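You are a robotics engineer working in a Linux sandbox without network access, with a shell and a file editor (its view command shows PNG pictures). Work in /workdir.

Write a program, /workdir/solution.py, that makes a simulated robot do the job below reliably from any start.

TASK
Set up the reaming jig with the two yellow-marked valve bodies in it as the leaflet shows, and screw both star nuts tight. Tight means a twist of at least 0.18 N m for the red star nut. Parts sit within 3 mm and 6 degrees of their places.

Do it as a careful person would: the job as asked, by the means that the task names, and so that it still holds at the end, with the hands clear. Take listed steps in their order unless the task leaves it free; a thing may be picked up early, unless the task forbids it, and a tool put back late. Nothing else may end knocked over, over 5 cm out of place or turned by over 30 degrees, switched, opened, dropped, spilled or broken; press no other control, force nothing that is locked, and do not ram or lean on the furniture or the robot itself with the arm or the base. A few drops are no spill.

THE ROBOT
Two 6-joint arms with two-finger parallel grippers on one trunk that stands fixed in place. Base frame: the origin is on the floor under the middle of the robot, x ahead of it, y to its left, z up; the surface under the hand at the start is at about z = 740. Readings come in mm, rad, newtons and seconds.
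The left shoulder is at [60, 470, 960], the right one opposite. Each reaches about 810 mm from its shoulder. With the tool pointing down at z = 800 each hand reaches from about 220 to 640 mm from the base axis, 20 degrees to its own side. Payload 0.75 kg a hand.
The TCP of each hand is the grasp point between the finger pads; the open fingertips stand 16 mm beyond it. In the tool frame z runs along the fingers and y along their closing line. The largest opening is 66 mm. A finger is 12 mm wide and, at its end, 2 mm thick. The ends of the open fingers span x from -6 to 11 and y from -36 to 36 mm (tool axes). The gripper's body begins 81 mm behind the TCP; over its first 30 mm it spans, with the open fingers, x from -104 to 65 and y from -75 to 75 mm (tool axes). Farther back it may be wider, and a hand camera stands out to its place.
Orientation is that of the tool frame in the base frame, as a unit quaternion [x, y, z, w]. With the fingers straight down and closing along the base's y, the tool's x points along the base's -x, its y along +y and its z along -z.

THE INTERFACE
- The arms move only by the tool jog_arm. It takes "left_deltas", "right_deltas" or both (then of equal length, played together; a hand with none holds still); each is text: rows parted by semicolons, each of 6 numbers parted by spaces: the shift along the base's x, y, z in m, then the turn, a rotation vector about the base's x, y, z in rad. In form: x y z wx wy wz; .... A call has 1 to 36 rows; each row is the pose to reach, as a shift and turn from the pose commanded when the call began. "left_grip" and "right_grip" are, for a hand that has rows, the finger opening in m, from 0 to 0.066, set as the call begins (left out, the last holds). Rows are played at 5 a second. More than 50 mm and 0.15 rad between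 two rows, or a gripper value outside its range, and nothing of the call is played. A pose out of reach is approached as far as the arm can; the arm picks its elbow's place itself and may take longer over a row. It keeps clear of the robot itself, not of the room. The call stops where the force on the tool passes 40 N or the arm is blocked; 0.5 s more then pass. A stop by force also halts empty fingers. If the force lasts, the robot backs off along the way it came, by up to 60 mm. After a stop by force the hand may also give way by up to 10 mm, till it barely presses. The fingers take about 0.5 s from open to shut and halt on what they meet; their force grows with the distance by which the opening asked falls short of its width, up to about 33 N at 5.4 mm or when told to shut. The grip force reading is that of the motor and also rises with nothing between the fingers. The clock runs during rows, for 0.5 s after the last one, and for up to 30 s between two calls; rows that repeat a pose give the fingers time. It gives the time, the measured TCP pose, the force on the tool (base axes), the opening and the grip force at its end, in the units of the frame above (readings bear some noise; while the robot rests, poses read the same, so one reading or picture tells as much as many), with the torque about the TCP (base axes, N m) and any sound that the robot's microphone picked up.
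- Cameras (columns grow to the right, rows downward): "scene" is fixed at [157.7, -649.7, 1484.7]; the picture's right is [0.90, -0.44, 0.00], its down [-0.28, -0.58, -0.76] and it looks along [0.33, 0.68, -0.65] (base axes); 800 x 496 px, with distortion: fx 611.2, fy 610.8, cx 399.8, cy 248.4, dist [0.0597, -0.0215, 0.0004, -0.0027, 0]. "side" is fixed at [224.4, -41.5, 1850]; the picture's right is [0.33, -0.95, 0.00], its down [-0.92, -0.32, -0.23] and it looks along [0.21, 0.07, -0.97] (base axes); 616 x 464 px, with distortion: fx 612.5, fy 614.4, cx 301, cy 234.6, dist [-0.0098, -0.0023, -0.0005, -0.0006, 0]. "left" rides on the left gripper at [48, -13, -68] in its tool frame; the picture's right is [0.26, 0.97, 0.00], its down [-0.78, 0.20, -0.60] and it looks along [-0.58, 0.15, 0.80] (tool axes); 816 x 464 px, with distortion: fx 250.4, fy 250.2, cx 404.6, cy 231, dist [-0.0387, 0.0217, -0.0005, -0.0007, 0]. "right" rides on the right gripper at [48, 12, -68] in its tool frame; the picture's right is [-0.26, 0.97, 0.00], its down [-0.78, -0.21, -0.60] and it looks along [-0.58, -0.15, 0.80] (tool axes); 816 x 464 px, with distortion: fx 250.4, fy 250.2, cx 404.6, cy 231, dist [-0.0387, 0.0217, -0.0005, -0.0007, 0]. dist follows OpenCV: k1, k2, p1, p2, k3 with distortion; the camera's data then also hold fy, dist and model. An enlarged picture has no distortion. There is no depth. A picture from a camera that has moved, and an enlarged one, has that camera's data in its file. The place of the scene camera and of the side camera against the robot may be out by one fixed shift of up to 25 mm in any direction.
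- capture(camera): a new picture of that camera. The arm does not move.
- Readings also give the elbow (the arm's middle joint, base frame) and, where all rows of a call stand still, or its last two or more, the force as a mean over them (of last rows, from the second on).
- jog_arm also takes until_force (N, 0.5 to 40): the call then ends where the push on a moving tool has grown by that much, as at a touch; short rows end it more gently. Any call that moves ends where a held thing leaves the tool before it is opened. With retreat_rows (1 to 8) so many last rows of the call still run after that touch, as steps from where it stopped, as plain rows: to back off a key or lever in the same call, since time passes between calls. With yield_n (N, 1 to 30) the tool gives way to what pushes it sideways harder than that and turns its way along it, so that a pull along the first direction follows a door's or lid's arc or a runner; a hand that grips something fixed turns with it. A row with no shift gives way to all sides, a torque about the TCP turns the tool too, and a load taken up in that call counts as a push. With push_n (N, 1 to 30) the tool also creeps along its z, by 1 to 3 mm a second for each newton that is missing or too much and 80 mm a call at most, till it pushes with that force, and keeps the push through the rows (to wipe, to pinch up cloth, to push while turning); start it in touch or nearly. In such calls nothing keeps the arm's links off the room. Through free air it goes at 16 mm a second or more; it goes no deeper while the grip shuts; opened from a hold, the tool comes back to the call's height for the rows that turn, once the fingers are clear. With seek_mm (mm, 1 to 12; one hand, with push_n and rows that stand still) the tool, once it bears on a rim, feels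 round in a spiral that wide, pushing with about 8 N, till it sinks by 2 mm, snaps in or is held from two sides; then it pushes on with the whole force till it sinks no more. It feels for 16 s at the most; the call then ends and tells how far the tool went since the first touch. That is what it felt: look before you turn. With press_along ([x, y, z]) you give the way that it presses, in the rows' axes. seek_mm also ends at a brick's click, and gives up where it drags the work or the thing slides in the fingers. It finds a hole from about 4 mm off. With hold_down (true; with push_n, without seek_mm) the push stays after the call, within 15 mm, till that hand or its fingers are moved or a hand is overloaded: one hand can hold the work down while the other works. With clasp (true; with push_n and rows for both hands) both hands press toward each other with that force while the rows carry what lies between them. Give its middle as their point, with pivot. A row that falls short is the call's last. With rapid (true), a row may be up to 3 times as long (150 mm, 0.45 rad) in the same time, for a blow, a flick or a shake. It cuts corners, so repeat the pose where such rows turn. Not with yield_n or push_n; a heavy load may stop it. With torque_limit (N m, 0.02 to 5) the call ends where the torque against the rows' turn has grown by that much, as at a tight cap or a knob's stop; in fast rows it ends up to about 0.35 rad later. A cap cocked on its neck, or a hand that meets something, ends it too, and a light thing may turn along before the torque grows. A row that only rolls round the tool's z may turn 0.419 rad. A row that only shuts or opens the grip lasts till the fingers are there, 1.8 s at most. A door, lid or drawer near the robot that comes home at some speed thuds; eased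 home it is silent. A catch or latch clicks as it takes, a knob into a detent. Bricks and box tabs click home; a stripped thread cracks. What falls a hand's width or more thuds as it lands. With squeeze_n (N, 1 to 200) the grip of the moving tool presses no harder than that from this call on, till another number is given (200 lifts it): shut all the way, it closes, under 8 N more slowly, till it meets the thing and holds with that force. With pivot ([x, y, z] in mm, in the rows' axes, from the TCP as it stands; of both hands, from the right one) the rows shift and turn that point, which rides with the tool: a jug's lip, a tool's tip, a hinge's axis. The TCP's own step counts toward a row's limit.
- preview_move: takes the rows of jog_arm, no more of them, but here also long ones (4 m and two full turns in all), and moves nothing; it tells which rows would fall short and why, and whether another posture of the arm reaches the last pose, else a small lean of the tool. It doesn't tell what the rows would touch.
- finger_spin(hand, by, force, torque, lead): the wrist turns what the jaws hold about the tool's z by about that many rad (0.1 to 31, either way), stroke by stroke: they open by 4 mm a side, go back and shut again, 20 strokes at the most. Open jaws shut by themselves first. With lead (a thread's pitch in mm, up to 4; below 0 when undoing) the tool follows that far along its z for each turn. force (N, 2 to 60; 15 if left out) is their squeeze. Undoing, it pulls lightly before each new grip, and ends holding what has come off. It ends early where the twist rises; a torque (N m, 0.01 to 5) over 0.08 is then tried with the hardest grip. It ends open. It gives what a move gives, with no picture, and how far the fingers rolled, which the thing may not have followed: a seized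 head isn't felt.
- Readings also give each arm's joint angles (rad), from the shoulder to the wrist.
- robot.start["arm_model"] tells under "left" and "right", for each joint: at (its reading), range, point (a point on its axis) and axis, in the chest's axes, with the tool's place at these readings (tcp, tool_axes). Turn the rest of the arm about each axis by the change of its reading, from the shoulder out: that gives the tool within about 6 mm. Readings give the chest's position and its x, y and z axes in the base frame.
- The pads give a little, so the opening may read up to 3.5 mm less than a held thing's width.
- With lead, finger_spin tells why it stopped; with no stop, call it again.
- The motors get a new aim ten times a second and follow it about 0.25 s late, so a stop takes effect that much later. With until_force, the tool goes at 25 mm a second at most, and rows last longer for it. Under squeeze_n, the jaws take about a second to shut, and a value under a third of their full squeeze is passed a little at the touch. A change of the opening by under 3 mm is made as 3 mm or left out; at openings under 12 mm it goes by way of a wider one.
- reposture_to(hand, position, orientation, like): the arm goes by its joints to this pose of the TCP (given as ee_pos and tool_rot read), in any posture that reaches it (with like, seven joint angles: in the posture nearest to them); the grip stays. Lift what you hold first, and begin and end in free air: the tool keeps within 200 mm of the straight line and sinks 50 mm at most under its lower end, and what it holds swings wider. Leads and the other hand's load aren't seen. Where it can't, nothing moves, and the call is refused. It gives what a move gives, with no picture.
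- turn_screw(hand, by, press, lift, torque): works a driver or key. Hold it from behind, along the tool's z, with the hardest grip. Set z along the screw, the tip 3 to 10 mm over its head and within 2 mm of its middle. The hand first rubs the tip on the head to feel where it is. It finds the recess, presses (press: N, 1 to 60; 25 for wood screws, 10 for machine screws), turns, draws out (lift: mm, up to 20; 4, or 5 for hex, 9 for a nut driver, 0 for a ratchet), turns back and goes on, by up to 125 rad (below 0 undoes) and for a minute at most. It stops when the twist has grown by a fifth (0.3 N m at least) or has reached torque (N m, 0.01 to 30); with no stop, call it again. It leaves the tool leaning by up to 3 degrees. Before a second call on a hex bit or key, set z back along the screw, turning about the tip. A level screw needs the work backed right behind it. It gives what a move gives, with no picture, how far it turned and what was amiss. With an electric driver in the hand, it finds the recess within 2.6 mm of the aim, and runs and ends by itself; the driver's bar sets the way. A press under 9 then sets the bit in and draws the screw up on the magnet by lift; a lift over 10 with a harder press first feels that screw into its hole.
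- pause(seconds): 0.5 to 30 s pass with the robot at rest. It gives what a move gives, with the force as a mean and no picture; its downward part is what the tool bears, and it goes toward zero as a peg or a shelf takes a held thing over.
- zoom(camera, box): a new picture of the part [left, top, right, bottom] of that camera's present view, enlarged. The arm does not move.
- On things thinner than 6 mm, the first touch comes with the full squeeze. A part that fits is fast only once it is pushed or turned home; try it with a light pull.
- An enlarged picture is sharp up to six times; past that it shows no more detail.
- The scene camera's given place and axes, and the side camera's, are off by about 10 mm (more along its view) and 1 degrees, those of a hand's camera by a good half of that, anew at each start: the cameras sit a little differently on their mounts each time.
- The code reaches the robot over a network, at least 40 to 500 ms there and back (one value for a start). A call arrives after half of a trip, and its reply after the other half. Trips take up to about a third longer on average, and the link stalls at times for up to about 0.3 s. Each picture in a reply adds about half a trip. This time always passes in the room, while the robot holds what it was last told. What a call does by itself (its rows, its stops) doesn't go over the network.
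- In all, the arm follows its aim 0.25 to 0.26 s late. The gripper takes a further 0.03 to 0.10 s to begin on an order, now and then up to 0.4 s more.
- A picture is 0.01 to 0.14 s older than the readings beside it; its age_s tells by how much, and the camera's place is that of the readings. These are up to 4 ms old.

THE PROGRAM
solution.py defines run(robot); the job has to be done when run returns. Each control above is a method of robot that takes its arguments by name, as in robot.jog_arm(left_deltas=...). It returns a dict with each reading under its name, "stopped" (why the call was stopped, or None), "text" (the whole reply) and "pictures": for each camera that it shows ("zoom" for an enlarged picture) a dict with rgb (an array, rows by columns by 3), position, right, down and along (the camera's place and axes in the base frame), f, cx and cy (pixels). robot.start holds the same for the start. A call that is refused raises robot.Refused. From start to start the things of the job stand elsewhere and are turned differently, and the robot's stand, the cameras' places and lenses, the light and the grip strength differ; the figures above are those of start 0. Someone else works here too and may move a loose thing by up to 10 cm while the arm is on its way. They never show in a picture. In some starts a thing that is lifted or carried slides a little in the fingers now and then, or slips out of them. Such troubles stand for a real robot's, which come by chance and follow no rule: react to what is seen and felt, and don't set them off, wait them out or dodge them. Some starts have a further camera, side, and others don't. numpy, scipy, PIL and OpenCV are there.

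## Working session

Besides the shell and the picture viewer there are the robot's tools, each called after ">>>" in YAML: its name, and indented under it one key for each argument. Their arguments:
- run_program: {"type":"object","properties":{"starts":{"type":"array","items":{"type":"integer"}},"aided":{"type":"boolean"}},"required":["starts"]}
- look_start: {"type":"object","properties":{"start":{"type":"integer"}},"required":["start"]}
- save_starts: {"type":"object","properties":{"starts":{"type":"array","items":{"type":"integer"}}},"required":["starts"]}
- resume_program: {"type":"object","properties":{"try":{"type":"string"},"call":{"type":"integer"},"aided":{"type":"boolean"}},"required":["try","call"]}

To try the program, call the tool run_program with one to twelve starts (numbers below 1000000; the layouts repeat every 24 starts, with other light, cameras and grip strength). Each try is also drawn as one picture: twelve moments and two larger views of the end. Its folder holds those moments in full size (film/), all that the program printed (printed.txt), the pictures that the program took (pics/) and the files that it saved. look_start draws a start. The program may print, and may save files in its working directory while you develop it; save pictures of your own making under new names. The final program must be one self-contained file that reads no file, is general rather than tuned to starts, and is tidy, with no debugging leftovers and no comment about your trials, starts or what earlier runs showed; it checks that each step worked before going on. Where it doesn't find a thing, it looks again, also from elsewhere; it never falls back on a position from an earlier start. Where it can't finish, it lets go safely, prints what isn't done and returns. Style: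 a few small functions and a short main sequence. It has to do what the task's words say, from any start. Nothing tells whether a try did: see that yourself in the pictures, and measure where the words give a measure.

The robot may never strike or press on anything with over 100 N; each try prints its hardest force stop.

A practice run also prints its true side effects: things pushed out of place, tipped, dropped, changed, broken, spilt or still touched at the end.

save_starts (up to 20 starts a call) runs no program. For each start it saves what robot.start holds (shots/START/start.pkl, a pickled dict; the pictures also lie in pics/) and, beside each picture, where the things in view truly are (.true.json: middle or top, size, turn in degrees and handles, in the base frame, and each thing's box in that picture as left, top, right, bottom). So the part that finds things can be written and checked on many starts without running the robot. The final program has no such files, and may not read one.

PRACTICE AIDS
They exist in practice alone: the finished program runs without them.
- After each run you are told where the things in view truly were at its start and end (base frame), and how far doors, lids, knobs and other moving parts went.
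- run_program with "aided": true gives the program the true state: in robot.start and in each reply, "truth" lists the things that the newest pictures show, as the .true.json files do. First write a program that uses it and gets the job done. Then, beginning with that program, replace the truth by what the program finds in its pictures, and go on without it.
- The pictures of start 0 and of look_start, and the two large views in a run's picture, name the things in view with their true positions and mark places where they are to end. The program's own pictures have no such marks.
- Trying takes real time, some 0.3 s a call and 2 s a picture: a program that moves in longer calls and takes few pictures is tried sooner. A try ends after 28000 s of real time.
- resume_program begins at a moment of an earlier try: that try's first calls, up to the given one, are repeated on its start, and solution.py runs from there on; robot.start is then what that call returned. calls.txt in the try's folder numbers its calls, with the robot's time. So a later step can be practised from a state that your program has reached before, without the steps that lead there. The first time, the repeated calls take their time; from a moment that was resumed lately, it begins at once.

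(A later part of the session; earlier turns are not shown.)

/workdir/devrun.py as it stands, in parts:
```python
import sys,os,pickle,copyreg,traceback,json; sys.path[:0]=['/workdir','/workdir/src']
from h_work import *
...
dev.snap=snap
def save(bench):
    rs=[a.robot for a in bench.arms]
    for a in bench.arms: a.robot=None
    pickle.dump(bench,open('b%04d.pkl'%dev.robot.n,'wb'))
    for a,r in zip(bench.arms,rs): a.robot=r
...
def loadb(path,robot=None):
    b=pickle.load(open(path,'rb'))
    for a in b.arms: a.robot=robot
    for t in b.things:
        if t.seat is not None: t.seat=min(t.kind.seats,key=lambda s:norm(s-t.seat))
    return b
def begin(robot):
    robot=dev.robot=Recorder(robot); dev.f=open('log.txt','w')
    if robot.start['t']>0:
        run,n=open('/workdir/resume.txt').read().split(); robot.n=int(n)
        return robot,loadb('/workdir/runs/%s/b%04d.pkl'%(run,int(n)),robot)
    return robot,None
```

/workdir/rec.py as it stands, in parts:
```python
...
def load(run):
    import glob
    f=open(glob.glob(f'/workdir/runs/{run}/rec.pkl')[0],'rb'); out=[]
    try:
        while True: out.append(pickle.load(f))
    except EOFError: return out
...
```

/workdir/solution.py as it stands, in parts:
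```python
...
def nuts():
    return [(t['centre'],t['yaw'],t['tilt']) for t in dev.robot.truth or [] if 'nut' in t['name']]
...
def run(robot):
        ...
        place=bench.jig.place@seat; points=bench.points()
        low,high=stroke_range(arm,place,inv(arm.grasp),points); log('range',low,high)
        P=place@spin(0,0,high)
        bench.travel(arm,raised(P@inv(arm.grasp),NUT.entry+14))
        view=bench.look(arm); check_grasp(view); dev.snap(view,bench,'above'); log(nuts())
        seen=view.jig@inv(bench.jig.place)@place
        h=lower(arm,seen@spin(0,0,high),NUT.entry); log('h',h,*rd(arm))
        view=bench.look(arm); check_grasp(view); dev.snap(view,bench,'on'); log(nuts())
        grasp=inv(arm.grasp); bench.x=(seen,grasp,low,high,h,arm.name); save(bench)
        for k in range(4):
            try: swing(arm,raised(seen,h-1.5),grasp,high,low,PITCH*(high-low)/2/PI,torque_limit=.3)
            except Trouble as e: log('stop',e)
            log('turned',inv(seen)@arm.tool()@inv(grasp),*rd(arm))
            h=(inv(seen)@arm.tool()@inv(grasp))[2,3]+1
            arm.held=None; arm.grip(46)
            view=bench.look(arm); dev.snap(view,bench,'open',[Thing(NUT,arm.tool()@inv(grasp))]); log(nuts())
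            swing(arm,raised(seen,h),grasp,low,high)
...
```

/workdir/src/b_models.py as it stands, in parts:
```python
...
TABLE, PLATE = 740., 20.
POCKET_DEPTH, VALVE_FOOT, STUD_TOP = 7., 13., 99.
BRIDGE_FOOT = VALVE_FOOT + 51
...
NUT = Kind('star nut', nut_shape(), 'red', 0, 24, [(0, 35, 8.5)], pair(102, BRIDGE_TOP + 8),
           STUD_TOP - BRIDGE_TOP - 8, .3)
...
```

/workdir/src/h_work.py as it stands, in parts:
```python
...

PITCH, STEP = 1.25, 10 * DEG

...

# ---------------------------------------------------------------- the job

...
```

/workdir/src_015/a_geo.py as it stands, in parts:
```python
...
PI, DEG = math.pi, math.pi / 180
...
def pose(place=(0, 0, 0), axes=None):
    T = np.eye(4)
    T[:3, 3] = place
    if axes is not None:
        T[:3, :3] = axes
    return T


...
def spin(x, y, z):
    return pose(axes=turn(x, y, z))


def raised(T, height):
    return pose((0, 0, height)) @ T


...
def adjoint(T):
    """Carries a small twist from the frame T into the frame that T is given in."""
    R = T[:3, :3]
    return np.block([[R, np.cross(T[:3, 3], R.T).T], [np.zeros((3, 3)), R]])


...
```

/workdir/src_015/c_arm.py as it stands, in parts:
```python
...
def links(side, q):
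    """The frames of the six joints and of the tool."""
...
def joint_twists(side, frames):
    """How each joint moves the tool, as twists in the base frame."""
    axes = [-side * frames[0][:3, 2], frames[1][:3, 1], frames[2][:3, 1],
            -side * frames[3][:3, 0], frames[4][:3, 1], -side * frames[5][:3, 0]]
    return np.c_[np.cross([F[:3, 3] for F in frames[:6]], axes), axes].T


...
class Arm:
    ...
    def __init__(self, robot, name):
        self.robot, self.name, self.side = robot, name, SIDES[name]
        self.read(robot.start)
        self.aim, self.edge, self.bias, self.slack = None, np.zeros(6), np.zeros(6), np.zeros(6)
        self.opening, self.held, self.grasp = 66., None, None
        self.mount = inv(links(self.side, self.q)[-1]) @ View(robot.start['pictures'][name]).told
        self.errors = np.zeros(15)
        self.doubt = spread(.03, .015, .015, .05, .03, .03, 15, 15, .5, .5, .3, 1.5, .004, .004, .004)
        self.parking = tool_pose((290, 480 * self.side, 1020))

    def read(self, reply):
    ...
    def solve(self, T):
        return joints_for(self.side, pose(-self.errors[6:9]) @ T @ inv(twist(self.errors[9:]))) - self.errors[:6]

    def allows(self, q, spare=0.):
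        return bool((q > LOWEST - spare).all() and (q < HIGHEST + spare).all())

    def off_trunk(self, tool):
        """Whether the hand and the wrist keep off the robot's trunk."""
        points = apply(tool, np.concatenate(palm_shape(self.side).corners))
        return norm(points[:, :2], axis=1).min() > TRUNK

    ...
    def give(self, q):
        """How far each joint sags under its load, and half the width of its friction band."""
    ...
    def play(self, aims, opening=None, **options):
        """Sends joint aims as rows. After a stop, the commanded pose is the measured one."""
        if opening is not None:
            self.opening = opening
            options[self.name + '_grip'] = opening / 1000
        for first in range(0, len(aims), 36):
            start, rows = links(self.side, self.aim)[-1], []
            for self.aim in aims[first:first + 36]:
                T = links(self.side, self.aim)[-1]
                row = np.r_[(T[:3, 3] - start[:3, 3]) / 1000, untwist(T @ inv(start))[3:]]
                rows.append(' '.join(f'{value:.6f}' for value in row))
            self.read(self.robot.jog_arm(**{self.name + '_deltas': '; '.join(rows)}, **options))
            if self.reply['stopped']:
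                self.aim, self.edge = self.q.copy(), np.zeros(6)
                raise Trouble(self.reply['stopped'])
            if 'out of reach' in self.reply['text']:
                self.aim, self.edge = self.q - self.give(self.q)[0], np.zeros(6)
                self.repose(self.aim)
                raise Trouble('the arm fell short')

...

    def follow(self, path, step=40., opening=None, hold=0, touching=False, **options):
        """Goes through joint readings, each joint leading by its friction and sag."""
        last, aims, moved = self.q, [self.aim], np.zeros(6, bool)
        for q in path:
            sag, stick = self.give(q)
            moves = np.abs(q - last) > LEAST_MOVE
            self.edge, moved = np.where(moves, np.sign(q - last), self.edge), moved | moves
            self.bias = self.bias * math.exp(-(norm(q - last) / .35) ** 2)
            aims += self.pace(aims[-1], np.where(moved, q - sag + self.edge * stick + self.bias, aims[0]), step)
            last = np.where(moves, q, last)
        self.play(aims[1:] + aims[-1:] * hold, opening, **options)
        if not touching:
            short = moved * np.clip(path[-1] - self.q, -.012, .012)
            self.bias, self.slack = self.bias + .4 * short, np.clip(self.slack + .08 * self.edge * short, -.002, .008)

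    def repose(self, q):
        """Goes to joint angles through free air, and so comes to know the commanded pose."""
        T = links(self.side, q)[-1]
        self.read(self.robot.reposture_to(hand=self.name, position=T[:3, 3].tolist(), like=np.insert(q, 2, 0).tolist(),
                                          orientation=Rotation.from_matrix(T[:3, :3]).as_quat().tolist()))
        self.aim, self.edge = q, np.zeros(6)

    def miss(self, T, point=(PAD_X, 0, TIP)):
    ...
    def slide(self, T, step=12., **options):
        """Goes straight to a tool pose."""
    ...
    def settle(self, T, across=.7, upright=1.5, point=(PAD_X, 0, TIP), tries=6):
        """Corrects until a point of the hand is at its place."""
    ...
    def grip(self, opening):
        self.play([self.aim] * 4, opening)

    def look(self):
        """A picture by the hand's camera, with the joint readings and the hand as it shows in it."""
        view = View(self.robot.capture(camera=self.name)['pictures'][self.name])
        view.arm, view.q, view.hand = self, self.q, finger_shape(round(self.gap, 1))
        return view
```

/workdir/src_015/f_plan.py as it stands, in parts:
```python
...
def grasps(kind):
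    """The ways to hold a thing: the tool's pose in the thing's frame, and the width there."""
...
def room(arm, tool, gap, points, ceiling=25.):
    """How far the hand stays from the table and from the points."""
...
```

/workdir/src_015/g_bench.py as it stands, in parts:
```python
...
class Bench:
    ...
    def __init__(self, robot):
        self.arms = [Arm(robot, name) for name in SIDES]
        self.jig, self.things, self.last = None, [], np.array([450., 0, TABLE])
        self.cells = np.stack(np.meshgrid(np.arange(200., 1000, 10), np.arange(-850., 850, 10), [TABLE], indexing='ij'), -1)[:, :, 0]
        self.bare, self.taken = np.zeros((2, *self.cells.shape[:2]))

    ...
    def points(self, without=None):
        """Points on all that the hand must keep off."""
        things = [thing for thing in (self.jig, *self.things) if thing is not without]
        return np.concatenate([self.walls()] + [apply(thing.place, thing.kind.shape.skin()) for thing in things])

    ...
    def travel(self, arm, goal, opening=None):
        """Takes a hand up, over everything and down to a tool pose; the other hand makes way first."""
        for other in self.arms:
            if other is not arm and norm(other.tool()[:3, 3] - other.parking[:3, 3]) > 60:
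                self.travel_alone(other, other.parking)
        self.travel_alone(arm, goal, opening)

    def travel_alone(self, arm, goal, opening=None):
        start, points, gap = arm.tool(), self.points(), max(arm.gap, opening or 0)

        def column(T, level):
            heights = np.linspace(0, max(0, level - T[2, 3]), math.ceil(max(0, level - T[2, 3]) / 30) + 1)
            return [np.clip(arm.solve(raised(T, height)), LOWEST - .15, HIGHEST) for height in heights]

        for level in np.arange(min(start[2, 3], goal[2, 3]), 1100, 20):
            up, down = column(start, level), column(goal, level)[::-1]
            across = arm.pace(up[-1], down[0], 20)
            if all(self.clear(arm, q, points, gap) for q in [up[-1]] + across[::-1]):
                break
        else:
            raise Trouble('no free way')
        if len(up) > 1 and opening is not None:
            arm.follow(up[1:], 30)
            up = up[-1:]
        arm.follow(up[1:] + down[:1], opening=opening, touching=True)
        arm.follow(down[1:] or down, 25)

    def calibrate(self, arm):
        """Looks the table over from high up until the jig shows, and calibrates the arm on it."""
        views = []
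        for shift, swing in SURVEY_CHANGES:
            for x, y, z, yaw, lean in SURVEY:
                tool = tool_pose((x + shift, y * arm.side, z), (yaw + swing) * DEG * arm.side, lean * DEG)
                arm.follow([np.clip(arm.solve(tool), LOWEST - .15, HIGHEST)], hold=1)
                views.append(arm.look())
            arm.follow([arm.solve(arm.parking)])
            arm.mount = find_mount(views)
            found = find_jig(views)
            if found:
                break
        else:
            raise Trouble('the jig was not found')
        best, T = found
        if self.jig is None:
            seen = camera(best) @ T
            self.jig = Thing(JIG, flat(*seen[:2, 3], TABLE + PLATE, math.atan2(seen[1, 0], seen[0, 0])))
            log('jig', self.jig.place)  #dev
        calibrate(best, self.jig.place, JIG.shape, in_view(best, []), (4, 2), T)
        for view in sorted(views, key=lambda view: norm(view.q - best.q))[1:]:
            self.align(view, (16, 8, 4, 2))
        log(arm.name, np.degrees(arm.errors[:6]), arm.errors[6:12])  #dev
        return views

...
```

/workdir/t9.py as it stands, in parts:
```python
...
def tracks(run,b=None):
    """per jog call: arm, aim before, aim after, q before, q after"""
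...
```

```bash
cd /workdir; cat > t10.py <<'E'
from t9 import *
import matplotlib
E
cat > t10.py <<'E'
from t9 import *
rows=[]
for run in sys.argv[1:]:
  for d in tracks(run):
    a=d['arm']; sag,st=a.give(d['q']); lead=d['aims'][-1]+sag-d['q']
    if d['r']['stopped']: continue
    rows.append(np.r_[d['q'][2],lead*1000,st*1000,len(d['aims'])])
rows=np.array(rows)
for lo,hi in zip([0,.6,.7,.8,.9,1,1.2,1.5,2],[.6,.7,.8,.9,1,1.2,1.5,2,3]):
    m=(rows[:,0]>=lo)&(rows[:,0]<hi)
    if m.sum(): print(lo,m.sum(),'mean',rows[m,1:7].mean(0),'sd',rows[m,1:7].std(0),'st',rows[m,7:13].mean(0))
E
python t10.py 015_start0 015_start7; python - <<'E'
import pickle,sys
sys.path[:0]=['/workdir']
from rec import *
L=load('015_start0'); s=L[0][2]
for j in s['arm_model']['right'] if isinstance(s['arm_model']['right'],list) else s['arm_model']['right'].items(): print(str(j)[:700])
E
```

```text
0 7 mean [  0.2   7.2   2.6  -1.9  -3.3  -0.0] sd [  2.2  10.2  11.9   4.5   7.0   4.1] st [  2.8  17.3   7.0   3.0   4.4   3.0]
0.6 12 mean [ -0.7  10.5  -8.8   3.1  -1.4   4.3] sd [  3.1  20.2  11.7   2.7   6.5   6.9] st [  2.8  17.4   7.0   3.0   4.4   3.0]
0.7 35 mean [  1.9  -2.2   3.4   1.2  -5.4   3.1] sd [  5.2  21.2  19.9   3.1  10.7   6.6] st [  2.8  17.3   7.0   3.0   4.4   3.0]
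0.8 114 mean [  1.2   4.4   5.4   2.1  -5.6   0.5] sd [  3.4  18.9  17.3   5.0  12.3   5.9] st [  2.8  17.2   7.0   3.0   4.4   3.0]
0.9 113 mean [  0.6   0.2  15.1   6.5 -12.2  -3.5] sd [  4.1  22.9  23.8   9.6  18.2  10.6] st [  2.8  17.0   7.0   3.0   4.4   3.0]
1 181 mean [  0.6  10.1   0.8   2.0  -3.3   0.5] sd [  4.2  14.6  12.8   7.1   8.1   6.7] st [  2.8  16.3   7.0   3.0   4.4   3.0]
1.2 165 mean [  0.7   6.2   3.0   2.9  -4.0   0.3] sd [  4.0  17.2  11.1   7.6   6.0   7.5] st [  2.8  15.6   7.0   3.0   4.4   3.0]
1.5 212 mean [  1.1   8.9   3.2   2.1  -3.0   0.4] sd [  4.8  17.2   9.6   9.3   5.7  11.1] st [  2.8  13.9   7.0   3.0   4.4   3.0]
2 50 mean [ -2.9  -6.4   7.7   2.3   0.5  -0.6] sd [  8.1  11.7  11.7   5.2   7.9   7.5] st [  2.8   8.0   7.0   3.0   4.4   3.0]
('at', [1.08455, 0.49201, 0.0, 0.82746, 0.00052, 1.83766, 1.07774])
('range', [[-3.05433, 3.05433], [-1.81514, 1.22173], [0.0, 0.0], [0.03491, 3.10669], [-3.05433, 3.05433], [-1.8326, 2.19911], [-3.05433, 3.05433]])
('point', [[60.0, -470.0, -48.1], [60.0, -470.0, 0.0], [60.0, -470.0, 0.0], [150.8, -298.3, 236.3], [241.3, -127.0, 286.0], [286.6, -41.4, 310.8], [285.7, -42.8, 206.1]])
('axis', [[0.0, 0.0, 1.0], [-0.8841, 0.4673, 0.0], [0.0, 0.0, 0.0], [-0.8841, 0.4673, 0.0], [0.4526, 0.8563, 0.2486], [-0.8842, 0.4672, 0.0005], [-0.0077, -0.0136, -0.9999]])
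('slides', [False, False, False, False, False, False, False])
('tcp', [285.1, -44.1, 111.1])
('tool_axes', [[-1.0, -0.006, 0.007], [-0.0061, 0.9999, -0.0135], [-0.0069, -0.0136, -0.9999]])
```

```bash
cd /workdir; cat > t10.py <<'E'
from t9 import *
def samples(run,b=None):
    out={h:[] for h in SIDES}; seg={h:0 for h in SIDES}
    for d in tracks(run,b):
        a=d['arm']; h=a.name
        if d['r']['stopped']: seg[h]+=1; continue
        A=np.array([d['a0']]+d['aims']); sg=np.zeros(6)
        for j in range(6):
            # direction of the last monotone stretch and its length
            x=A[:,j]; k=len(x)-1
            while k>0 and abs(x[k]-x[k-1])<1e-5: k-=1
            if k==0: continue
            s=np.sign(x[k]-x[k-1]); k0=k
            while k0>0 and (x[k0]-x[k0-1])*s>-1e-5: k0-=1
            ok=(k0==0 and (d['q'][j]-d['q0'][j])*s>.004) or (k0>0 and abs(x[k]-x[k0])>.08)
            sg[j]=s*ok
        F=links(a.side,d['q']); Tw=joint_twists(a.side,F); Tw=adjoint(pose(-F[6][:3,3]))@Tw
        sag,st=a.give(d['q']); held=d['r'][h+'_grasp_force']>5 and d['r'][h+'_finger_gap']<45
        out[h].append(dict(i=d['i'],seg=seg[h],sg=sg,lead=A[-1]-d['q'],Ji=inv(Tw),sag=sag,st=st,held=held,last=A[-1]-A[-2],q=d['q'],n=len(A)-1))
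    return out
if __name__=='__main__':
 for run in sys.argv[1:]:
  for h,S in samples(run).items():
   for seg in range(3):
    X=[];Y=[];Jn=[];I=[]
    for s in S:
        if s['seg']!=seg or s['held']: continue
        for j in range(6):
            if s['sg'][j]:
                e=np.eye(6)[j]; X.append(np.r_[s['Ji'][j]*[1,1,1,.001,.001,.001],e*s['sg'][j]*s['st'][j],e*-s['sag'][j],e*s['last'][j]]); Y.append(s['lead'][j]); Jn.append(j); I.append(s['i'])
    if len(Y)<100: continue
    X,Y,Jn=map(np.array,(X,Y,Jn)); p0=np.r_[np.zeros(6),np.ones(12),np.zeros(6)]; W=np.diag(1/np.r_[[5]*3,[10]*3,[1]*6,[.3]*6,[.2]*6])*.002
    for name,keep in(('all',np.ones(24)),('nodelta',np.r_[np.zeros(6),np.ones(18)]),('nolag',np.r_[np.ones(18),np.zeros(6)])):
        Wk=W+np.diag(1e3*(1-keep)); w=np.ones(len(Y))
        for _ in range(5):
            p=p0+np.linalg.lstsq(np.r_[X*w[:,None],Wk],np.r_[(Y-X@p0)*w,np.zeros(24)],rcond=None)[0]; r=Y-X@p; w=1/np.sqrt(1+(r/.003)**2)
        print(run,h,seg,name,len(Y),'res',np.array([r[Jn==j].std() for j in range(6)])*1000)
        if name=='all': print('   delta',p[:6],'stick',p[6:12],'\n   sag',p[12:18],'lag%',p[18:]*100)
E
python t10.py 015_start0 015_start7
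```

```text
015_start0 left 0 all 300 res [  2.0   4.8   8.9   2.7   4.8   3.7]
   delta [  0.3  -0.5   0.6  -1.4  -2.0   0.4] stick [  0.9   0.9   0.8   0.5   0.7   0.7] 
   sag [  1.0   1.0   0.9   1.1   1.1   1.0] lag% [ -6.5  12.3  17.6   4.9   8.5   4.8]
015_start0 left 0 nodelta 300 res [  2.0   4.9   9.0   2.7   4.9   3.6]
015_start0 left 0 nolag 300 res [  2.2   5.2  10.0   2.7   5.0   3.8]
015_start0 left 1 all 123 res [  7.4   4.1   7.1  12.6   6.0  10.8]
   delta [ -1.4   2.5  -6.7   5.1  13.8  -5.4] stick [  0.9   0.9   0.7   0.3   0.5  -0.2] 
   sag [  1.0   0.8   1.2   0.8   1.3   1.0] lag% [ -1.7  15.2  22.7 -28.8   5.0 -10.1]
015_start0 left 1 nodelta 123 res [  8.9   6.6   8.4  12.1   8.5  10.2]
015_start0 left 1 nolag 123 res [  7.4   4.6   8.1  13.0   6.3  10.0]
015_start0 right 0 all 217 res [  5.4   7.8  12.2   3.9   6.9   6.3]
   delta [  0.5   0.2   3.2   5.9  -4.9  -4.6] stick [  0.1   1.0   1.0   0.4   0.3   0.4] 
   sag [  1.0   1.2  -0.1   0.9   1.1   1.0] lag% [ -3.4   3.0   5.4 -18.5   6.6  -6.4]
015_start0 right 0 nodelta 217 res [  5.0   9.4  12.5   2.9   7.2   6.6]
015_start0 right 0 nolag 217 res [  5.1   7.8  11.9   4.0   7.1   6.0]
015_start7 left 0 all 230 res [  3.0   2.8   4.4   2.7   4.3   4.1]
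   delta [  0.9   0.4   0.9  -0.7  -2.4   2.1] stick [  0.9   0.9   0.9   0.8   0.4   0.8] 
   sag [  1.0   0.9   1.0   1.1   1.0   1.0] lag% [  1.7   5.3  13.4   3.2   4.7  -0.0]
015_start7 left 0 nodelta 230 res [  2.9   2.9   5.2   2.9   4.3   4.1]
015_start7 left 0 nolag 230 res [  2.9   3.3   5.6   2.8   4.4   4.1]
015_start7 right 0 all 470 res [  3.8   3.7   7.4   3.0   5.5   4.0]
   delta [ -0.3  -0.0  -0.1  -0.0  -0.1  -0.4] stick [  0.6   1.0   0.9   0.7   0.5   0.9] 
   sag [  1.0   0.9   1.2   1.0   0.9   1.0] lag% [ -9.6   4.1   5.5   4.6   2.5   2.8]
015_start7 right 0 nodelta 470 res [  3.9   3.7   7.5   3.1   5.5   4.0]
015_start7 right 0 nolag 470 res [  3.9   3.8   7.6   3.1   5.5   4.1]
```

```bash
cd /workdir; cat > t11.py <<'E'
from t10 import *
S=samples('015_start0')['right']
L=load('015_start0')
for s in S:
    r=(s['lead']+s['sag']-s['sg']*s['st'])*1000
    if (s['sg']!=0).sum()>=5:
        Tw=inv(s['Ji']); print(s['i'],s['n'],'H' if s['held'] else ' ',np.where(s['sg']!=0,r,0),'cart',Tw[:3]@(r/1000),'q2 %.2f'%s['q'][2])
import collections,re
print(collections.Counter(re.sub(r'[-\d.]+','#',l[2]['text'].split('\n')[0])[:150] for l in L[1:] if l[0]=='jog_arm'))
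E
python t11.py
```

```text
18 4   [  6.0  -0.9  -0.0   5.2  -0.1   0.0] cart [ -0.6   2.4   0.2] q2 2.00
20 6   [ -1.8  -4.2   5.3   1.6  -3.4   2.7] cart [ -0.7  -0.6   0.1] q2 1.44
22 5   [ -5.1   7.7 -16.1   1.8   8.0  -3.5] cart [  2.5  -1.5   1.2] q2 1.10
24 6   [ -8.1  -9.5  19.4  -2.8 -13.8   3.9] cart [  2.6  -4.5  -0.6] q2 0.79
26 9   [  1.5  -1.5   4.8  -1.4  -0.5   2.9] cart [ -1.0  -0.1  -0.8] q2 1.09
28 9   [ -3.5   2.1  -4.9   0.6  -3.5   0.7] cart [  2.3   0.3   0.5] q2 1.10
30 4   [ -3.2   2.3  -2.5  -2.7   0.0   0.4] cart [  1.4  -1.4  -0.3] q2 1.26
32 13   [-11.3  -1.8  -4.2   3.6   6.1  -8.2] cart [ -0.4  -1.9   1.7] q2 2.12
224 16   [ -5.2   4.8 -13.3  -4.9   4.3   8.2] cart [  4.1  -1.8   1.4] q2 1.05
227 2   [  0.0   3.4  -9.1  -8.6   4.6  12.3] cart [  2.0  -1.1   0.4] q2 0.98
228 2   [  0.0  -0.2  -2.1  -5.0   4.6   3.9] cart [ -1.8   2.0   0.3] q2 0.97
230 4 H [  0.0  -5.8  -7.9  -2.0  -2.7   1.1] cart [  1.8   3.1   7.1] q2 0.98
231 8 H [-11.2  10.2 -25.1   3.0   5.1  -3.9] cart [  8.0  -1.3   2.7] q2 0.76
232 2 H [ -0.2   3.2 -12.1  -2.2   3.2  -0.4] cart [  1.4   1.2   2.4] q2 0.78
234 2 H [ -0.0  -6.8  -4.9   3.2  -4.0   1.8] cart [  1.3   2.3   7.3] q2 0.83
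241 5   [  0.0   2.2  -0.5   9.5   0.1  -5.5] cart [ -2.1   1.4  -1.2] q2 0.83
244 24   [  7.1   2.4  13.5   1.8 -16.5  -6.2] cart [  0.6   4.5  -5.1] q2 0.55
245 12   [ -1.2   4.3 -10.9  -0.7   8.0   4.3] cart [  0.8  -0.3   0.8] q2 0.92
248 2   [  1.3  -1.7   1.6   1.1   0.9   6.3] cart [ -0.5   1.0   0.6] q2 0.88
252 36 H [ -2.1 -14.6  18.2  -1.8  -8.8   0.8] cart [  0.6  -1.7   3.3] q2 0.56
253 7 H [ -1.5  -4.9   3.6  -6.8  -2.8   3.0] cart [  1.6  -1.1   2.7] q2 0.55
254 8 H [  3.4  10.3 -27.5  -4.4  10.9  -7.8] cart [  0.9   3.6   3.1] q2 0.82
256 1 H [ -1.1   8.0 -27.2   0.0   8.9  -4.7] cart [  2.4   2.3   3.7] q2 0.71
265 5   [  0.0   1.4   6.5  -3.3  -2.9  -1.7] cart [ -1.3   0.2  -2.5] q2 0.62
267 23   [ -1.6 -14.1   1.4   1.5  10.0  -0.1] cart [ -3.1   0.2   2.6] q2 2.17
316 14   [ -4.4 -23.5  42.9   4.2 -24.2  -1.4] cart [ -4.2  -4.4   0.8] q2 1.29
334 2   [  7.0 -15.1  17.8  -2.0 -10.2  13.2] cart [ -4.0   0.1   3.2] q2 1.51
337 3   [  0.0 -14.3  18.1   5.5  -3.3   7.7] cart [ -6.8   0.2   2.5] q2 1.49
341 1   [  0.0 -13.0  11.8   2.9  -0.1   7.8] cart [ -2.3  -0.8   3.5] q2 1.50
346 8 H [ 13.6 -15.2  20.9   4.0 -12.8   8.2] cart [ -7.5   5.5   2.8] q2 0.74
359 4   [  6.3 -19.0  29.5  -4.0 -15.2  13.4] cart [ -3.6   0.7   2.3] q2 0.71
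362 8   [  2.4  -3.7  -8.6   1.7   8.9   5.3] cart [  0.2   1.8   3.7] q2 1.83
371 7 H [ -1.0  -4.1  -4.7   0.0   6.6   5.1] cart [  0.2   0.9   3.4] q2 1.30
378 20   [  2.2 -21.7   8.3   5.5   6.7   4.0] cart [ -4.4   1.8   2.2] q2 2.16
441 14   [  8.1 -18.7  21.0   1.6  -7.9  18.8] cart [ -5.2   0.7   3.7] q2 1.65
444 3   [  6.8 -17.0  13.1   7.0  -1.4   4.3] cart [ -4.0   1.9   4.8] q2 1.66
449 2 H [  4.9 -18.2   0.0  -0.1  -0.2  13.6] cart [ -4.5  -1.2   3.8] q2 1.67
450 9 H [  7.4 -18.2  19.6  -1.2  -7.0   9.9] cart [ -4.1   1.7   4.5] q2 0.74
453 1 H [  0.0 -19.0  25.7   2.9 -12.2  12.6] cart [ -5.8   2.2   3.0] q2 0.95
Counter({'t: #': 397})
```

```bash
cd /workdir; python - <<'E'
p='src/c_arm.py'; s=open(p).read()
s=s.replace("""        self.opening, self.held, self.grasp = 66., None, None
""","""        self.opening, self.held, self.grasp, self.partner, self.adrift = 66., None, None, None, True
""")
s=s.replace('''After a stop, the commanded pose is the measured one."""''','''After a stop, the pose commanded to either arm is only roughly known."""''')
s=s.replace("""                self.aim, self.edge = self.q.copy(), np.zeros(6)
                raise""","""                self.aim, self.edge, self.adrift, self.partner.adrift = self.q.copy(), np.zeros(6), True, True
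                raise""")
s=s.replace("""        self.aim, self.edge = q, np.zeros(6)
""","""        self.aim, self.edge, self.bias, self.adrift = q, np.zeros(6), np.zeros(6), False
""")
s=s.replace("""        if not touching:
            short = moved * np.clip(path[-1] - self.q, -.012, .012)
            self.bias, self.slack = self.bias + .4 * short, np.clip(self.slack + .08 * self.edge * short, -.002, .008)
""","""        if not touching:
            short = moved * np.clip(path[-1] - self.q, -.012, .012)
            self.bias = self.bias + .4 * short
            self.slack = np.clip(self.slack + .08 * self.edge * short * (not self.adrift), -.002, .008)
""")
s=s.replace("def follow(self, path, step=40., opening=None, hold=0,","def follow(self, path, step=40., opening=None, hold=1,")
open(p,'w').write(s)
p='src/g_bench.py'; s=open(p).read()
s=s.replace("""        self.jig, self.things, self.last""","""        self.arms[0].partner, self.arms[1].partner = self.arms[::-1]
        self.jig, self.things, self.last""")
s=s.replace("""        for other in self.arms:
            if other is not arm and norm(other.tool()[:3, 3] - other.parking[:3, 3]) > 60:
                self.travel_alone(other, other.parking)
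""","""        if norm(arm.partner.tool()[:3, 3] - arm.partner.parking[:3, 3]) > 60:
            self.travel_alone(arm.partner, arm.partner.parking)
""")
s=s.replace("""        if len(up) > 1 and opening is not None:
            arm.follow(up[1:], 30)
            up = up[-1:]
        arm.follow(up[1:] + down[:1], opening=opening, touching=True)
        arm.follow(down[1:] or down, 25)
""","""        if len(up) > 1 and (opening is not None or arm.adrift):
            arm.follow(up[1:], 30)
            up = up[-1:]
        if arm.adrift:
            arm.repose(arm.q - arm.give(arm.q)[0])
        arm.follow(up[1:] + down[:1], opening=opening, touching=True)
        arm.follow(down[1:] or down, 25, hold=2)
""")
s=s.replace("HIGHEST)], hold=1)","HIGHEST)], hold=2)")
open(p,'w').write(s)
p='src/b_models.py'; s=open(p).read()
s=s.replace("POCKET_DEPTH, VALVE_FOOT, STUD_TOP = 7., 13., 99.","POCKET_DEPTH, VALVE_FOOT, STUD_TOP, THREAD, PITCH = 7., 13., 99., 7., 1.25")
open(p,'w').write(s)
p='src/h_work.py'; s=open(p).read()
a=s.index("PITCH, STEP ="); b=s.index("# ---------------------------------------------------------------- the job")
s=s[:a]+'''STEP, TWIST = 10 * DEG, .3


def stroke_range(arm, place, grasp, points):
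    """The longest stretch of yaws over which a hand can go round a nut's axis, from its clockwise end."""
    tools = [place @ spin(0, 0, k * STEP) @ grasp for k in range(36)]
    qs = [arm.solve(tool) for tool in tools]
    fine = [arm.allows(q, -.1) and np.abs(q - last).max() < .45 and arm.off_trunk(tool) and room(arm, tool, 48, points, 8) > 6
            for tool, q, last in zip(tools, qs, np.roll(qs, 1, 0))]
    length, first = max(((fine * 2 + [False]).index(False, k) - k, k) for k in range(36))
    return first * STEP, (first + min(length - 1, 24)) * STEP


def swing(arm, place, grasp, start, end, sink=0., step=.12, **options):
    """Takes the hand round a nut's axis."""
    shares = np.linspace(0, 1, math.ceil(abs(end - start) / step) + 1)
    arm.follow([arm.solve(raised(place, -sink * t) @ spin(0, 0, start + t * (end - start)) @ grasp) for t in shares],
               touching=True, **options)


def stroke(arm, place, grasp, start, end, step):
    """Turns the gripped nut clockwise and opens. Gives the turn made, and whether the twist stopped it."""
    before, stopped = arm.tool(), False
    try:
        swing(arm, place, grasp, start, end, PITCH * (start - end) / (2 * PI), step, torque_limit=TWIST)
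    except Trouble as trouble:
        log('STOP', trouble)  #dev
        stopped = True
    R = (arm.tool() @ inv(before))[:3, :3]
    log('  stroke', inv(place) @ arm.tool() @ inv(grasp), np.array(arm.reply[arm.name + '_wrist_force']), np.array(arm.reply[arm.name + '_wrist_torque']) * 100, arm.gap, [l for l in arm.reply['text'].split('\\n') if 'sound' in l])  #dev
    arm.grip(46)
    return (math.atan2(R[0, 1], R[0, 0]) + .3) % (2 * PI) - .3, stopped


'''+s[b:]
open(p,'w').write(s)
p='devrun.py'; s=open(p).read()
s=s.replace("    for a in b.arms: a.robot=robot\n","    for a,o in zip(b.arms,b.arms[::-1]):\n        a.robot=robot; a.partner=o\n        if not hasattr(a,'adrift'): a.adrift=True; a.slack=a.slack*0\n")
open(p,'w').write(s)
s=open('solution.py').read()
a=s.index("        grasp=inv(arm.grasp); bench.x"); b=s.index("        save(bench)\n    except")
s=s[:a]+'''        grasp=inv(arm.grasp); h=THREAD; arm.held=None; stops=0
        for k in range(24):
            turned,stopped=stroke(arm,raised(seen,h-1.5),grasp,high,low,.12 if not stops else .04)
            h=max(0,h-PITCH*turned/2/PI); stops+=stopped
            view=bench.look(arm); log(np.degrees(turned),h,nuts())
            if stops>=3: break
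            swing(arm,raised(seen,h),grasp,high-turned,high)
            arm.settle(raised(seen,h)@spin(0,0,high)@grasp,1.,1.)
            arm.grip(0)
'''+s[b:]
open('solution.py','w').write(s)
E
```

```text
(no output)
```

>>> resume_program:
  try: "015_start0"
  call: 465
  aided: true

```text
start 0: the program ran to its end; ended at 1000 s after 146 calls; force stops 0; side effects: none; picture: runs/018_start0/film.png
truly, at the start (base frame, mm): black vee block middle [440.0, 266.0, 753.0], turned -36.0 degrees; black vee block middle [339.0, 455.0, 753.0], turned -50.0 degrees; black vee block middle [586.0, 361.0, 753.0], turned -173.0 degrees; black vee block middle [396.0, 320.0, 753.0], turned -159.0 degrees; black vee block middle [584.0, 189.0, 753.0], turned -132.0 degrees; black vee block middle [559.0, 239.0, 753.0], turned -32.0 degrees; blue bridge plate middle [321.0, 114.0, 746.0], turned 66.0 degrees; yellow-marked valve body middle [676.0, -318.0, 765.0], turned -8.0 degrees; guide pillar middle [510.0, 345.0, 789.0], turned -90.0 degrees; knurled guide bush middle [519.0, -195.0, 751.0], turned 137.0 degrees; thick brass washer middle [404.0, -147.0, 744.0], turned 130.0 degrees; yellow-marked valve body middle [589.0, -61.0, 765.0], turned -95.0 degrees; guide pillar middle [510.0, 295.0, 789.0], turned -90.0 degrees; knurled guide bush middle [349.0, -209.0, 751.0], turned 164.0 degrees; thick brass washer middle [326.0, -117.0, 744.0], turned 162.0 degrees; red star nut middle [409.0, -257.0, 750.0], turned 25.0 degrees
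truly, at the end (base frame, mm): black vee block middle [470.0, 27.0, 766.0], turned -180.0 degrees; black vee block middle [470.0, -27.0, 766.0], turned 0.0 degrees; black vee block middle [470.0, 127.0, 766.0], turned 0.0 degrees; black vee block middle [470.0, 73.0, 766.0], turned 0.0 degrees; black vee block middle [443.0, 100.0, 766.0], turned -90.0 degrees; black vee block middle [443.0, 0.0, 766.0], turned -90.0 degrees; blue bridge plate middle [470.0, 50.0, 830.0], turned 90.0 degrees; yellow-marked valve body middle [458.0, 1.0, 798.0], turned -90.0 degrees; guide pillar middle [470.0, -82.0, 792.0], turned -76.0 degrees; knurled guide bush middle [470.0, 1.0, 836.0], turned 152.0 degrees; thick brass washer middle [470.0, -52.0, 840.0], turned 147.0 degrees; yellow-marked valve body middle [458.0, 100.0, 798.0], turned -90.0 degrees; guide pillar middle [470.0, 182.0, 791.0], turned -149.0 degrees; knurled guide bush middle [470.0, 100.0, 836.0], turned -164.0 degrees; thick brass washer middle [470.0, 152.0, 840.0], turned 169.0 degrees; red star nut middle [470.0, -52.0, 856.0], turned 92.0 degrees
```

```bash
cd /workdir; grep -v -e ' cal ' -e settle runs/018_start0/log.txt | cut -c1-260 | tail -n +7
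```

```text
 475   686 range 0.17 2.62
 478   691   in hand 0.89 [-0.6 -0.3 -0.4] [0.0 0.0 -0.0] 31.60
 478   691 [([469.0, -52.0, 886.0], 74.0, 0)]
 488   703   lower [1.6 -1.0 -30.4] [-0.5 -1.5 -28.3] [-0.6 -0.5 -23.8] [0.7 0.1 -14.5] [0.6 -0.6 -8.7] [0.3 -0.8 -5.7] [0.0 -0.9 -5.7] [0.2 -0.8 -5.4] [0.3 -0.9 -5.3] [0.2 -0.9 -5.5] [0.1 -1.0 -5.3]
 488   703 h 5.30 [-12.1 -11.8 5.8] T [2.3 -1.4 -0.7] 31.60 None []
 489   703   in hand 0.95 [-0.0 0.0 -0.4] [0.2 -0.1 -0.0] 31.60
 489   703 [([470.0, -52.0, 861.0], 74.0, 0)]
 490   710   stroke <0.4 0.7 -0.3 y10.1 t0.2> [-5.9 -6.1 -1.1] [14.0 -3.0 3.0] 31.60 []
 492   712 139.81 6.51 [([470.0, -52.0, 860.0], -65.0, 0)]
 495   724   stroke <0.1 0.2 0.6 y10.0 t0.2> [-5.9 -7.0 -0.5] [35.0 -18.0 9.0] 32.20 []
 497   726 140.12 6.03 [([470.0, -52.0, 860.0], 154.0, 0)]
 500   740   stroke <0.0 -0.4 0.8 y10.6 t0.2> [-7.9 -8.6 1.5] [14.0 -3.0 4.0] 32.30 []
 502   742 139.36 5.54 [([470.0, -52.0, 859.0], 15.0, 0)]
 505   751 STOP stopped in row 4 (right hand): the torque grew by the amount asked; the commanded pose is now the measured one
 505   751   stroke <0.1 0.2 1.6 y134.5 t0.4> [-0.9 -1.5 -1.7] [-7.0 30.0 -6.0] 31.60 []
 507   753 15.35 5.49 [([470.0, -52.0, 859.0], 0.0, 0)]
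 517   777   stroke <0.7 0.4 3.6 y10.5 t2.1> [-8.0 -10.4 0.3] [55.0 -17.0 7.0] 32.50 []
 519   780 139.64 5.01 [([470.0, -52.0, 859.0], -140.0, 0)]
 529   807   stroke <0.3 -0.3 3.7 y11.0 t2.0> [-5.8 -6.4 -0.5] [11.0 6.0 6.0] 31.70 []
 531   809 139.15 4.52 [([470.0, -52.0, 858.0], 84.0, 0)]
 540   824 STOP stopped in row 3 (right hand): the torque grew by the amount asked; the commanded pose is now the measured one
 540   824   stroke <-0.6 -0.0 0.9 y147.6 t0.2> [0.9 1.4 2.8] [-7.0 17.0 -3.0] 32.20 []
 542   825 2.71 4.51 [([470.0, -52.0, 858.0], 81.0, 0)]
 552   854   stroke <0.6 -0.2 -0.5 y10.8 t2.5> [-5.9 -7.9 -10.2] [28.0 -16.0 8.0] 32.00 []
 554   856 138.98 4.03 [([470.0, -52.0, 858.0], -61.0, 0)]
 564   884   stroke <0.6 0.5 2.7 y10.5 t2.5> [-7.6 -9.5 0.1] [56.0 -27.0 5.0] 32.60 []
 566   886 139.51 3.55 [([470.0, -52.0, 857.0], 159.0, 0)]
 576   917   stroke <0.4 -0.2 -1.2 y10.5 t2.5> [-8.4 -10.6 -8.4] [55.0 -20.0 4.0] 31.80 []
 578   920 139.34 3.06 [([470.0, -52.0, 857.0], 24.0, 0)]
 588   952   stroke <0.4 -0.2 -1.1 y10.5 t2.7> [-8.8 -9.7 -6.0] [50.0 -30.0 7.0] 32.20 []
 590   954 139.38 2.58 [([470.0, -52.0, 856.0], -118.0, 0)]
 600   982   stroke <0.3 -0.3 1.7 y10.6 t2.5> [-9.1 -10.7 -4.4] [51.0 -16.0 5.0] 32.60 []
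 602   984 139.43 2.09 [([470.0, -52.0, 856.0], 102.0, 0)]
 609   998 STOP stopped in row 6 (right hand): the torque grew by the amount asked; the commanded pose is now the measured one
 609   998   stroke <0.2 0.1 1.7 y139.9 t0.4> [6.5 5.5 2.3] [-36.0 45.0 -3.0] 31.70 []
 611  1000 10.44 2.06 [([470.0, -52.0, 856.0], 92.0, 0)]
```

```bash
cd /workdir; tail -2 runs/018_start0/calls.txt; cat > solution.py <<'E'
import sys; sys.path[:0]=['/workdir','/workdir/src']
from devrun import *
def nuts():
    return [(t['centre'],t['yaw'],t['tilt']) for t in dev.robot.truth or [] if 'nut' in t['name']]
def run(robot):
    robot,bench=begin(robot)
    try:
        arm=bench.arms[1]; place=bench.jig.place@NUT.seats[1]; grasp=grasps(NUT)[3][0]
        arm.slide(raised(arm.tool(),25)); arm.repose(arm.q-arm.give(arm.q)[0])
        low,high=stroke_range(arm,place,grasp,bench.points()); log(low,high)
        h=2.06
        bench.travel(arm,raised(place,h+25)@spin(0,0,high)@grasp); view=bench.look(arm); seen=view.jig@NUT.seats[1]
        for k in range(4):
            T=raised(seen,h)@spin(0,0,high)@grasp; arm.slide(T); arm.settle(T,1.,1.); arm.grip(0)
            n=1 if h>1.2 else int((high-low)/.17); tight=0
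            for a,b in zip(np.linspace(high,low,n+1),np.linspace(high,low,n+1)[1:]):
                swing(arm,raised(seen,h),grasp,a,b); h=max(0,h-PITCH*(a-b)/2/PI)
                r=arm.reply; tq=np.array(r['right_wrist_torque']); tz=tq@arm.tool()[:3,2]
                if n>1: bench_truth=robot.capture(camera='right')
                log('%.2f'%h,inv(seen)@arm.tool()@inv(grasp),tq*100,'roll %.2f'%tz,'lead %.1f'%(1000*(arm.aim[5]-arm.q[5])),arm.gap,r['right_grasp_force'],nuts(),[l for l in r['text'].split('\n') if 'sound' in l])
                tight+=abs(tz)>.25
                if tight>=6: break
            arm.grip(46)
            if tight>=6: break
            swing(arm,raised(seen,h),grasp,low,high)
        arm.slide(raised(arm.tool(),30)); bench.look(arm); log(nuts())
    except Exception: log(traceback.format_exc()[-400:])
E
echo "018_start0 611" > resume.txt
```

```text
610 1000.1 s jog_arm
611 1000.2 s capture
```

>>> resume_program:
  try: "018_start0"
  call: 611
  aided: true

```text
start 0: the program ran to its end; ended at 1117 s after 91 calls; force stops 0; side effects: none; picture: runs/019_start0/film.png
truly, at the start (base frame, mm): black vee block middle [440.0, 266.0, 753.0], turned -36.0 degrees; black vee block middle [339.0, 455.0, 753.0], turned -50.0 degrees; black vee block middle [586.0, 361.0, 753.0], turned -173.0 degrees; black vee block middle [396.0, 320.0, 753.0], turned -159.0 degrees; black vee block middle [584.0, 189.0, 753.0], turned -132.0 degrees; black vee block middle [559.0, 239.0, 753.0], turned -32.0 degrees; blue bridge plate middle [321.0, 114.0, 746.0], turned 66.0 degrees; yellow-marked valve body middle [676.0, -318.0, 765.0], turned -8.0 degrees; guide pillar middle [510.0, 345.0, 789.0], turned -90.0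 degrees; knurled guide bush middle [519.0, -195.0, 751.0], turned 137.0 degrees; thick brass washer middle [404.0, -147.0, 744.0], turned 130.0 degrees; yellow-marked valve body middle [589.0, -61.0, 765.0], turned -95.0 degrees; guide pillar middle [510.0, 295.0, 789.0], turned -90.0 degrees; knurled guide bush middle [349.0, -209.0, 751.0], turned 164.0 degrees; thick brass washer middle [326.0, -117.0, 744.0], turned 162.0 degrees; red star nut middle [409.0, -257.0, 750.0], turned 25.0 degrees
truly, at the end (base frame, mm): black vee block middle [470.0, 27.0, 766.0], turned -180.0 degrees; black vee block middle [470.0, -27.0, 766.0], turned 0.0 degrees; black vee block middle [470.0, 127.0, 766.0], turned 0.0 degrees; black vee block middle [470.0, 73.0, 766.0], turned 0.0 degrees; black vee block middle [443.0, 100.0, 766.0], turned -90.0 degrees; black vee block middle [443.0, 0.0, 766.0], turned -90.0 degrees; blue bridge plate middle [470.0, 50.0, 830.0], turned 90.0 degrees; yellow-marked valve body middle [458.0, 1.0, 798.0], turned -90.0 degrees; guide pillar middle [470.0, -82.0, 792.0], turned -76.0 degrees; knurled guide bush middle [470.0, 1.0, 836.0], turned 152.0 degrees; thick brass washer middle [470.0, -52.0, 840.0], turned 147.0 degrees; yellow-marked valve body middle [458.0, 100.0, 798.0], turned -90.0 degrees; guide pillar middle [470.0, 182.0, 791.0], turned -149.0 degrees; knurled guide bush middle [470.0, 100.0, 836.0], turned -164.0 degrees; thick brass washer middle [470.0, 152.0, 840.0], turned 169.0 degrees; red star nut middle [470.0, -52.0, 854.0], turned -149.0 degrees
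```

```bash
cd /workdir; grep -v -e ' cal ' -e settle runs/019_start0/log.txt | cut -c1-260
```

```text
 613  1003 1.05 3.67
 619  1016 1.54 <0.4 0.9 1.8 y60.3 t0.4> [8.0 0.0 8.0] roll -0.06 lead 4.1 32.40 32.90 [([470.0, -52.0, 855.0], -59.0, 0)] []
 624  1031 1.02 <-0.3 -0.1 1.1 y59.8 t0.0> [44.0 -4.0 5.0] roll 0.06 lead -2.1 32.40 32.30 [([470.0, -52.0, 855.0], 150.0, 0)] []
 631  1044 0.98 <0.0 -0.3 0.6 y-160.0 t0.1> [-25.0 41.0 4.0] roll 0.09 lead 2.9 32.40 33.50 [([470.0, -52.0, 855.0], 140.0, 0)] []
 633  1046 0.95 <-0.1 -0.3 0.5 y-170.3 t0.4> [-16.0 45.0 5.0] roll 0.08 lead 1.5 32.40 33.30 [([470.0, -52.0, 855.0], 130.0, 0)] []
 635  1047 0.91 <-0.1 -0.3 0.4 y180.0 t0.1> [-21.0 29.0 2.0] roll 0.06 lead 3.3 32.40 33.50 [([470.0, -52.0, 855.0], 121.0, 0)] []
 637  1049 0.88 <-0.1 -0.2 0.4 y170.2 t0.1> [-11.0 38.0 3.0] roll 0.07 lead 6.9 32.40 33.10 [([470.0, -52.0, 855.0], 111.0, 0)] []
 639  1050 0.84 <-0.2 -0.1 0.3 y160.1 t0.3> [-6.0 19.0 3.0] roll 0.01 lead 2.1 32.40 32.80 [([470.0, -52.0, 855.0], 101.0, 0)] []
 641  1052 0.81 <-0.2 -0.2 0.4 y150.1 t0.1> [5.0 18.0 3.0] roll 0.02 lead 3.4 32.40 32.80 [([470.0, -52.0, 855.0], 91.0, 0)] []
 643  1054 0.78 <-0.2 -0.1 0.2 y140.2 t0.2> [-4.0 26.0 1.0] roll 0.04 lead 6.8 32.40 33.50 [([470.0, -52.0, 855.0], 81.0, 0)] []
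 645  1055 0.74 <-0.2 -0.1 0.1 y130.1 t0.1> [7.0 22.0 5.0] roll 0.01 lead 5.2 32.40 33.40 [([470.0, -52.0, 855.0], 71.0, 0)] []
 647  1057 0.71 <-0.2 -0.0 0.2 y120.3 t0.1> [22.0 -6.0 6.0] roll -0.02 lead 10.1 32.40 32.70 [([470.0, -52.0, 855.0], 61.0, 0)] []
 649  1059 0.67 <-0.3 -0.1 0.0 y110.4 t0.1> [8.0 5.0 4.0] roll -0.01 lead 11.5 32.40 33.10 [([470.0, -52.0, 855.0], 51.0, 0)] []
 651  1060 0.64 <-0.2 -0.1 0.0 y100.1 t0.2> [29.0 -14.0 8.0] roll -0.01 lead 5.5 32.40 32.90 [([470.0, -52.0, 854.0], 41.0, 0)] []
 653  1062 0.60 <-0.1 0.0 -0.0 y90.5 t0.3> [-1.0 1.0 8.0] roll -0.08 lead 12.9 32.40 32.60 [([470.0, -52.0, 854.0], 32.0, 0)] []
 655  1064 0.57 <-0.2 -0.0 -0.1 y80.3 t0.2> [21.0 -21.0 8.0] roll -0.01 lead 5.5 32.40 32.70 [([470.0, -52.0, 854.0], 21.0, 0)] []
 657  1065 0.53 <-0.1 0.1 -0.2 y69.9 t0.2> [32.0 -23.0 9.0] roll 0.02 lead 1.1 32.40 32.60 [([470.0, -52.0, 854.0], 11.0, 0)] []
 659  1067 0.50 <-0.1 0.1 -0.2 y59.7 t0.3> [30.0 -28.0 8.0] roll 0.03 lead -0.4 32.40 33.40 [([470.0, -52.0, 854.0], 1.0, 0)] []
 670  1084 0.46 <-0.5 -0.5 1.2 y-159.7 t0.2> [-10.0 14.0 8.0] roll -0.03 lead 5.0 32.40 32.90 [([470.0, -52.0, 854.0], -9.0, 0)] []
 672  1086 0.43 <-0.7 -0.3 1.1 y-170.0 t0.1> [-17.0 35.0 7.0] roll 0.04 lead 1.6 32.40 33.20 [([470.0, -52.0, 854.0], -19.0, 0)] []
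 674  1088 0.39 <-0.6 -0.3 1.2 y-179.8 t0.1> [-13.0 43.0 6.0] roll 0.06 lead 5.3 32.40 33.00 [([470.0, -52.0, 854.0], -29.0, 0)] []
 676  1089 0.36 <-0.7 -0.1 1.0 y170.1 t0.1> [-12.0 36.0 4.0] roll 0.06 lead 3.9 32.40 33.10 [([470.0, -52.0, 854.0], -39.0, 0)] []
 678  1091 0.32 <-0.7 -0.2 1.1 y160.1 t0.1> [10.0 22.0 4.0] roll 0.03 lead 4.1 32.40 32.80 [([470.0, -52.0, 854.0], -49.0, 0)] []
 680  1093 0.29 <-0.8 0.1 0.8 y150.3 t0.1> [11.0 23.0 5.0] roll 0.02 lead 8.4 32.40 33.20 [([470.0, -52.0, 854.0], -59.0, 0)] []
 682  1094 0.25 <-0.7 0.3 0.8 y140.2 t0.2> [27.0 13.0 -2.0] roll 0.09 lead 4.8 32.40 32.70 [([470.0, -52.0, 854.0], -69.0, 0)] []
 684  1096 0.22 <-0.6 0.1 0.9 y130.3 t0.2> [30.0 0.0 2.0] roll 0.04 lead 7.3 32.40 33.10 [([470.0, -52.0, 854.0], -79.0, 0)] []
 686  1098 0.18 <-0.6 0.6 0.6 y120.0 t0.1> [30.0 -3.0 5.0] roll 0.02 lead 4.3 32.40 33.10 [([470.0, -52.0, 854.0], -89.0, 0)] []
 688  1099 0.15 <-0.5 0.6 0.6 y110.4 t0.2> [15.0 4.0 5.0] roll -0.01 lead 9.6 32.40 32.70 [([470.0, -52.0, 854.0], -98.0, 0)] []
 690  1101 0.12 <-0.3 0.7 0.5 y100.1 t0.3> [4.0 4.0 5.0] roll -0.03 lead 1.7 32.40 33.50 [([470.0, -52.0, 854.0], -109.0, 0)] []
 692  1102 0.08 <-0.2 0.7 0.6 y90.7 t0.4> [12.0 -9.0 6.0] roll -0.02 lead 12.1 32.40 32.90 [([470.0, -52.0, 854.0], -118.0, 0)] []
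 694  1104 0.05 <-0.1 0.8 0.8 y80.4 t0.4> [7.0 -3.0 5.0] roll -0.03 lead 6.8 32.40 33.10 [([470.0, -52.0, 854.0], -128.0, 0)] []
 696  1106 0.01 <0.1 0.8 0.6 y70.2 t0.2> [23.0 -6.0 10.0] roll -0.03 lead 4.4 32.40 33.20 [([470.0, -52.0, 854.0], -138.0, 0)] []
 698  1108 0.00 <0.0 0.8 0.6 y59.9 t0.2> [40.0 -21.0 2.0] roll 0.11 lead -0.1 32.40 33.30 [([470.0, -52.0, 854.0], -149.0, 0)] []
 702  1117 [([470.0, -52.0, 854.0], -149.0, 0)]
```

```bash
cd /workdir; python - <<'E'
p='devrun.py'; s=open(p).read()
s=s.replace("""run,n=open('/workdir/resume.txt').read().split(); robot.n=int(n)
        return robot,loadb('/workdir/runs/%s/b%04d.pkl'%(run,int(n)),robot)""","""run,n,*m=open('/workdir/resume.txt').read().split(); robot.n=int((m or [n])[0])
        b=loadb('/workdir/runs/%s/b%04d.pkl'%(run,int(n)),robot)
        for a in b.arms if m else (): a.read(robot.start); a.aim=a.q-a.give(a.q)[0]; a.adrift=True
        return robot,b""")
open(p,'w').write(s)
s=open('solution.py').read()
s=s.replace("h=2.06","h=0").replace("range(4)","range(3)").replace("arm.slide(raised(arm.tool(),25)); ","").replace("tight>=6","tight>=8")
s=s.replace("                log('%.2f'%h,","                if abs(tz)>.13 or b==low: log('%.2f'%h,")
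open('solution.py','w').write(s)
E
echo "018_start0 611 701" > resume.txt; tail -2 runs/019_start0/calls.txt
```

```text
701 1117.0 s jog_arm
702 1117.2 s capture
```

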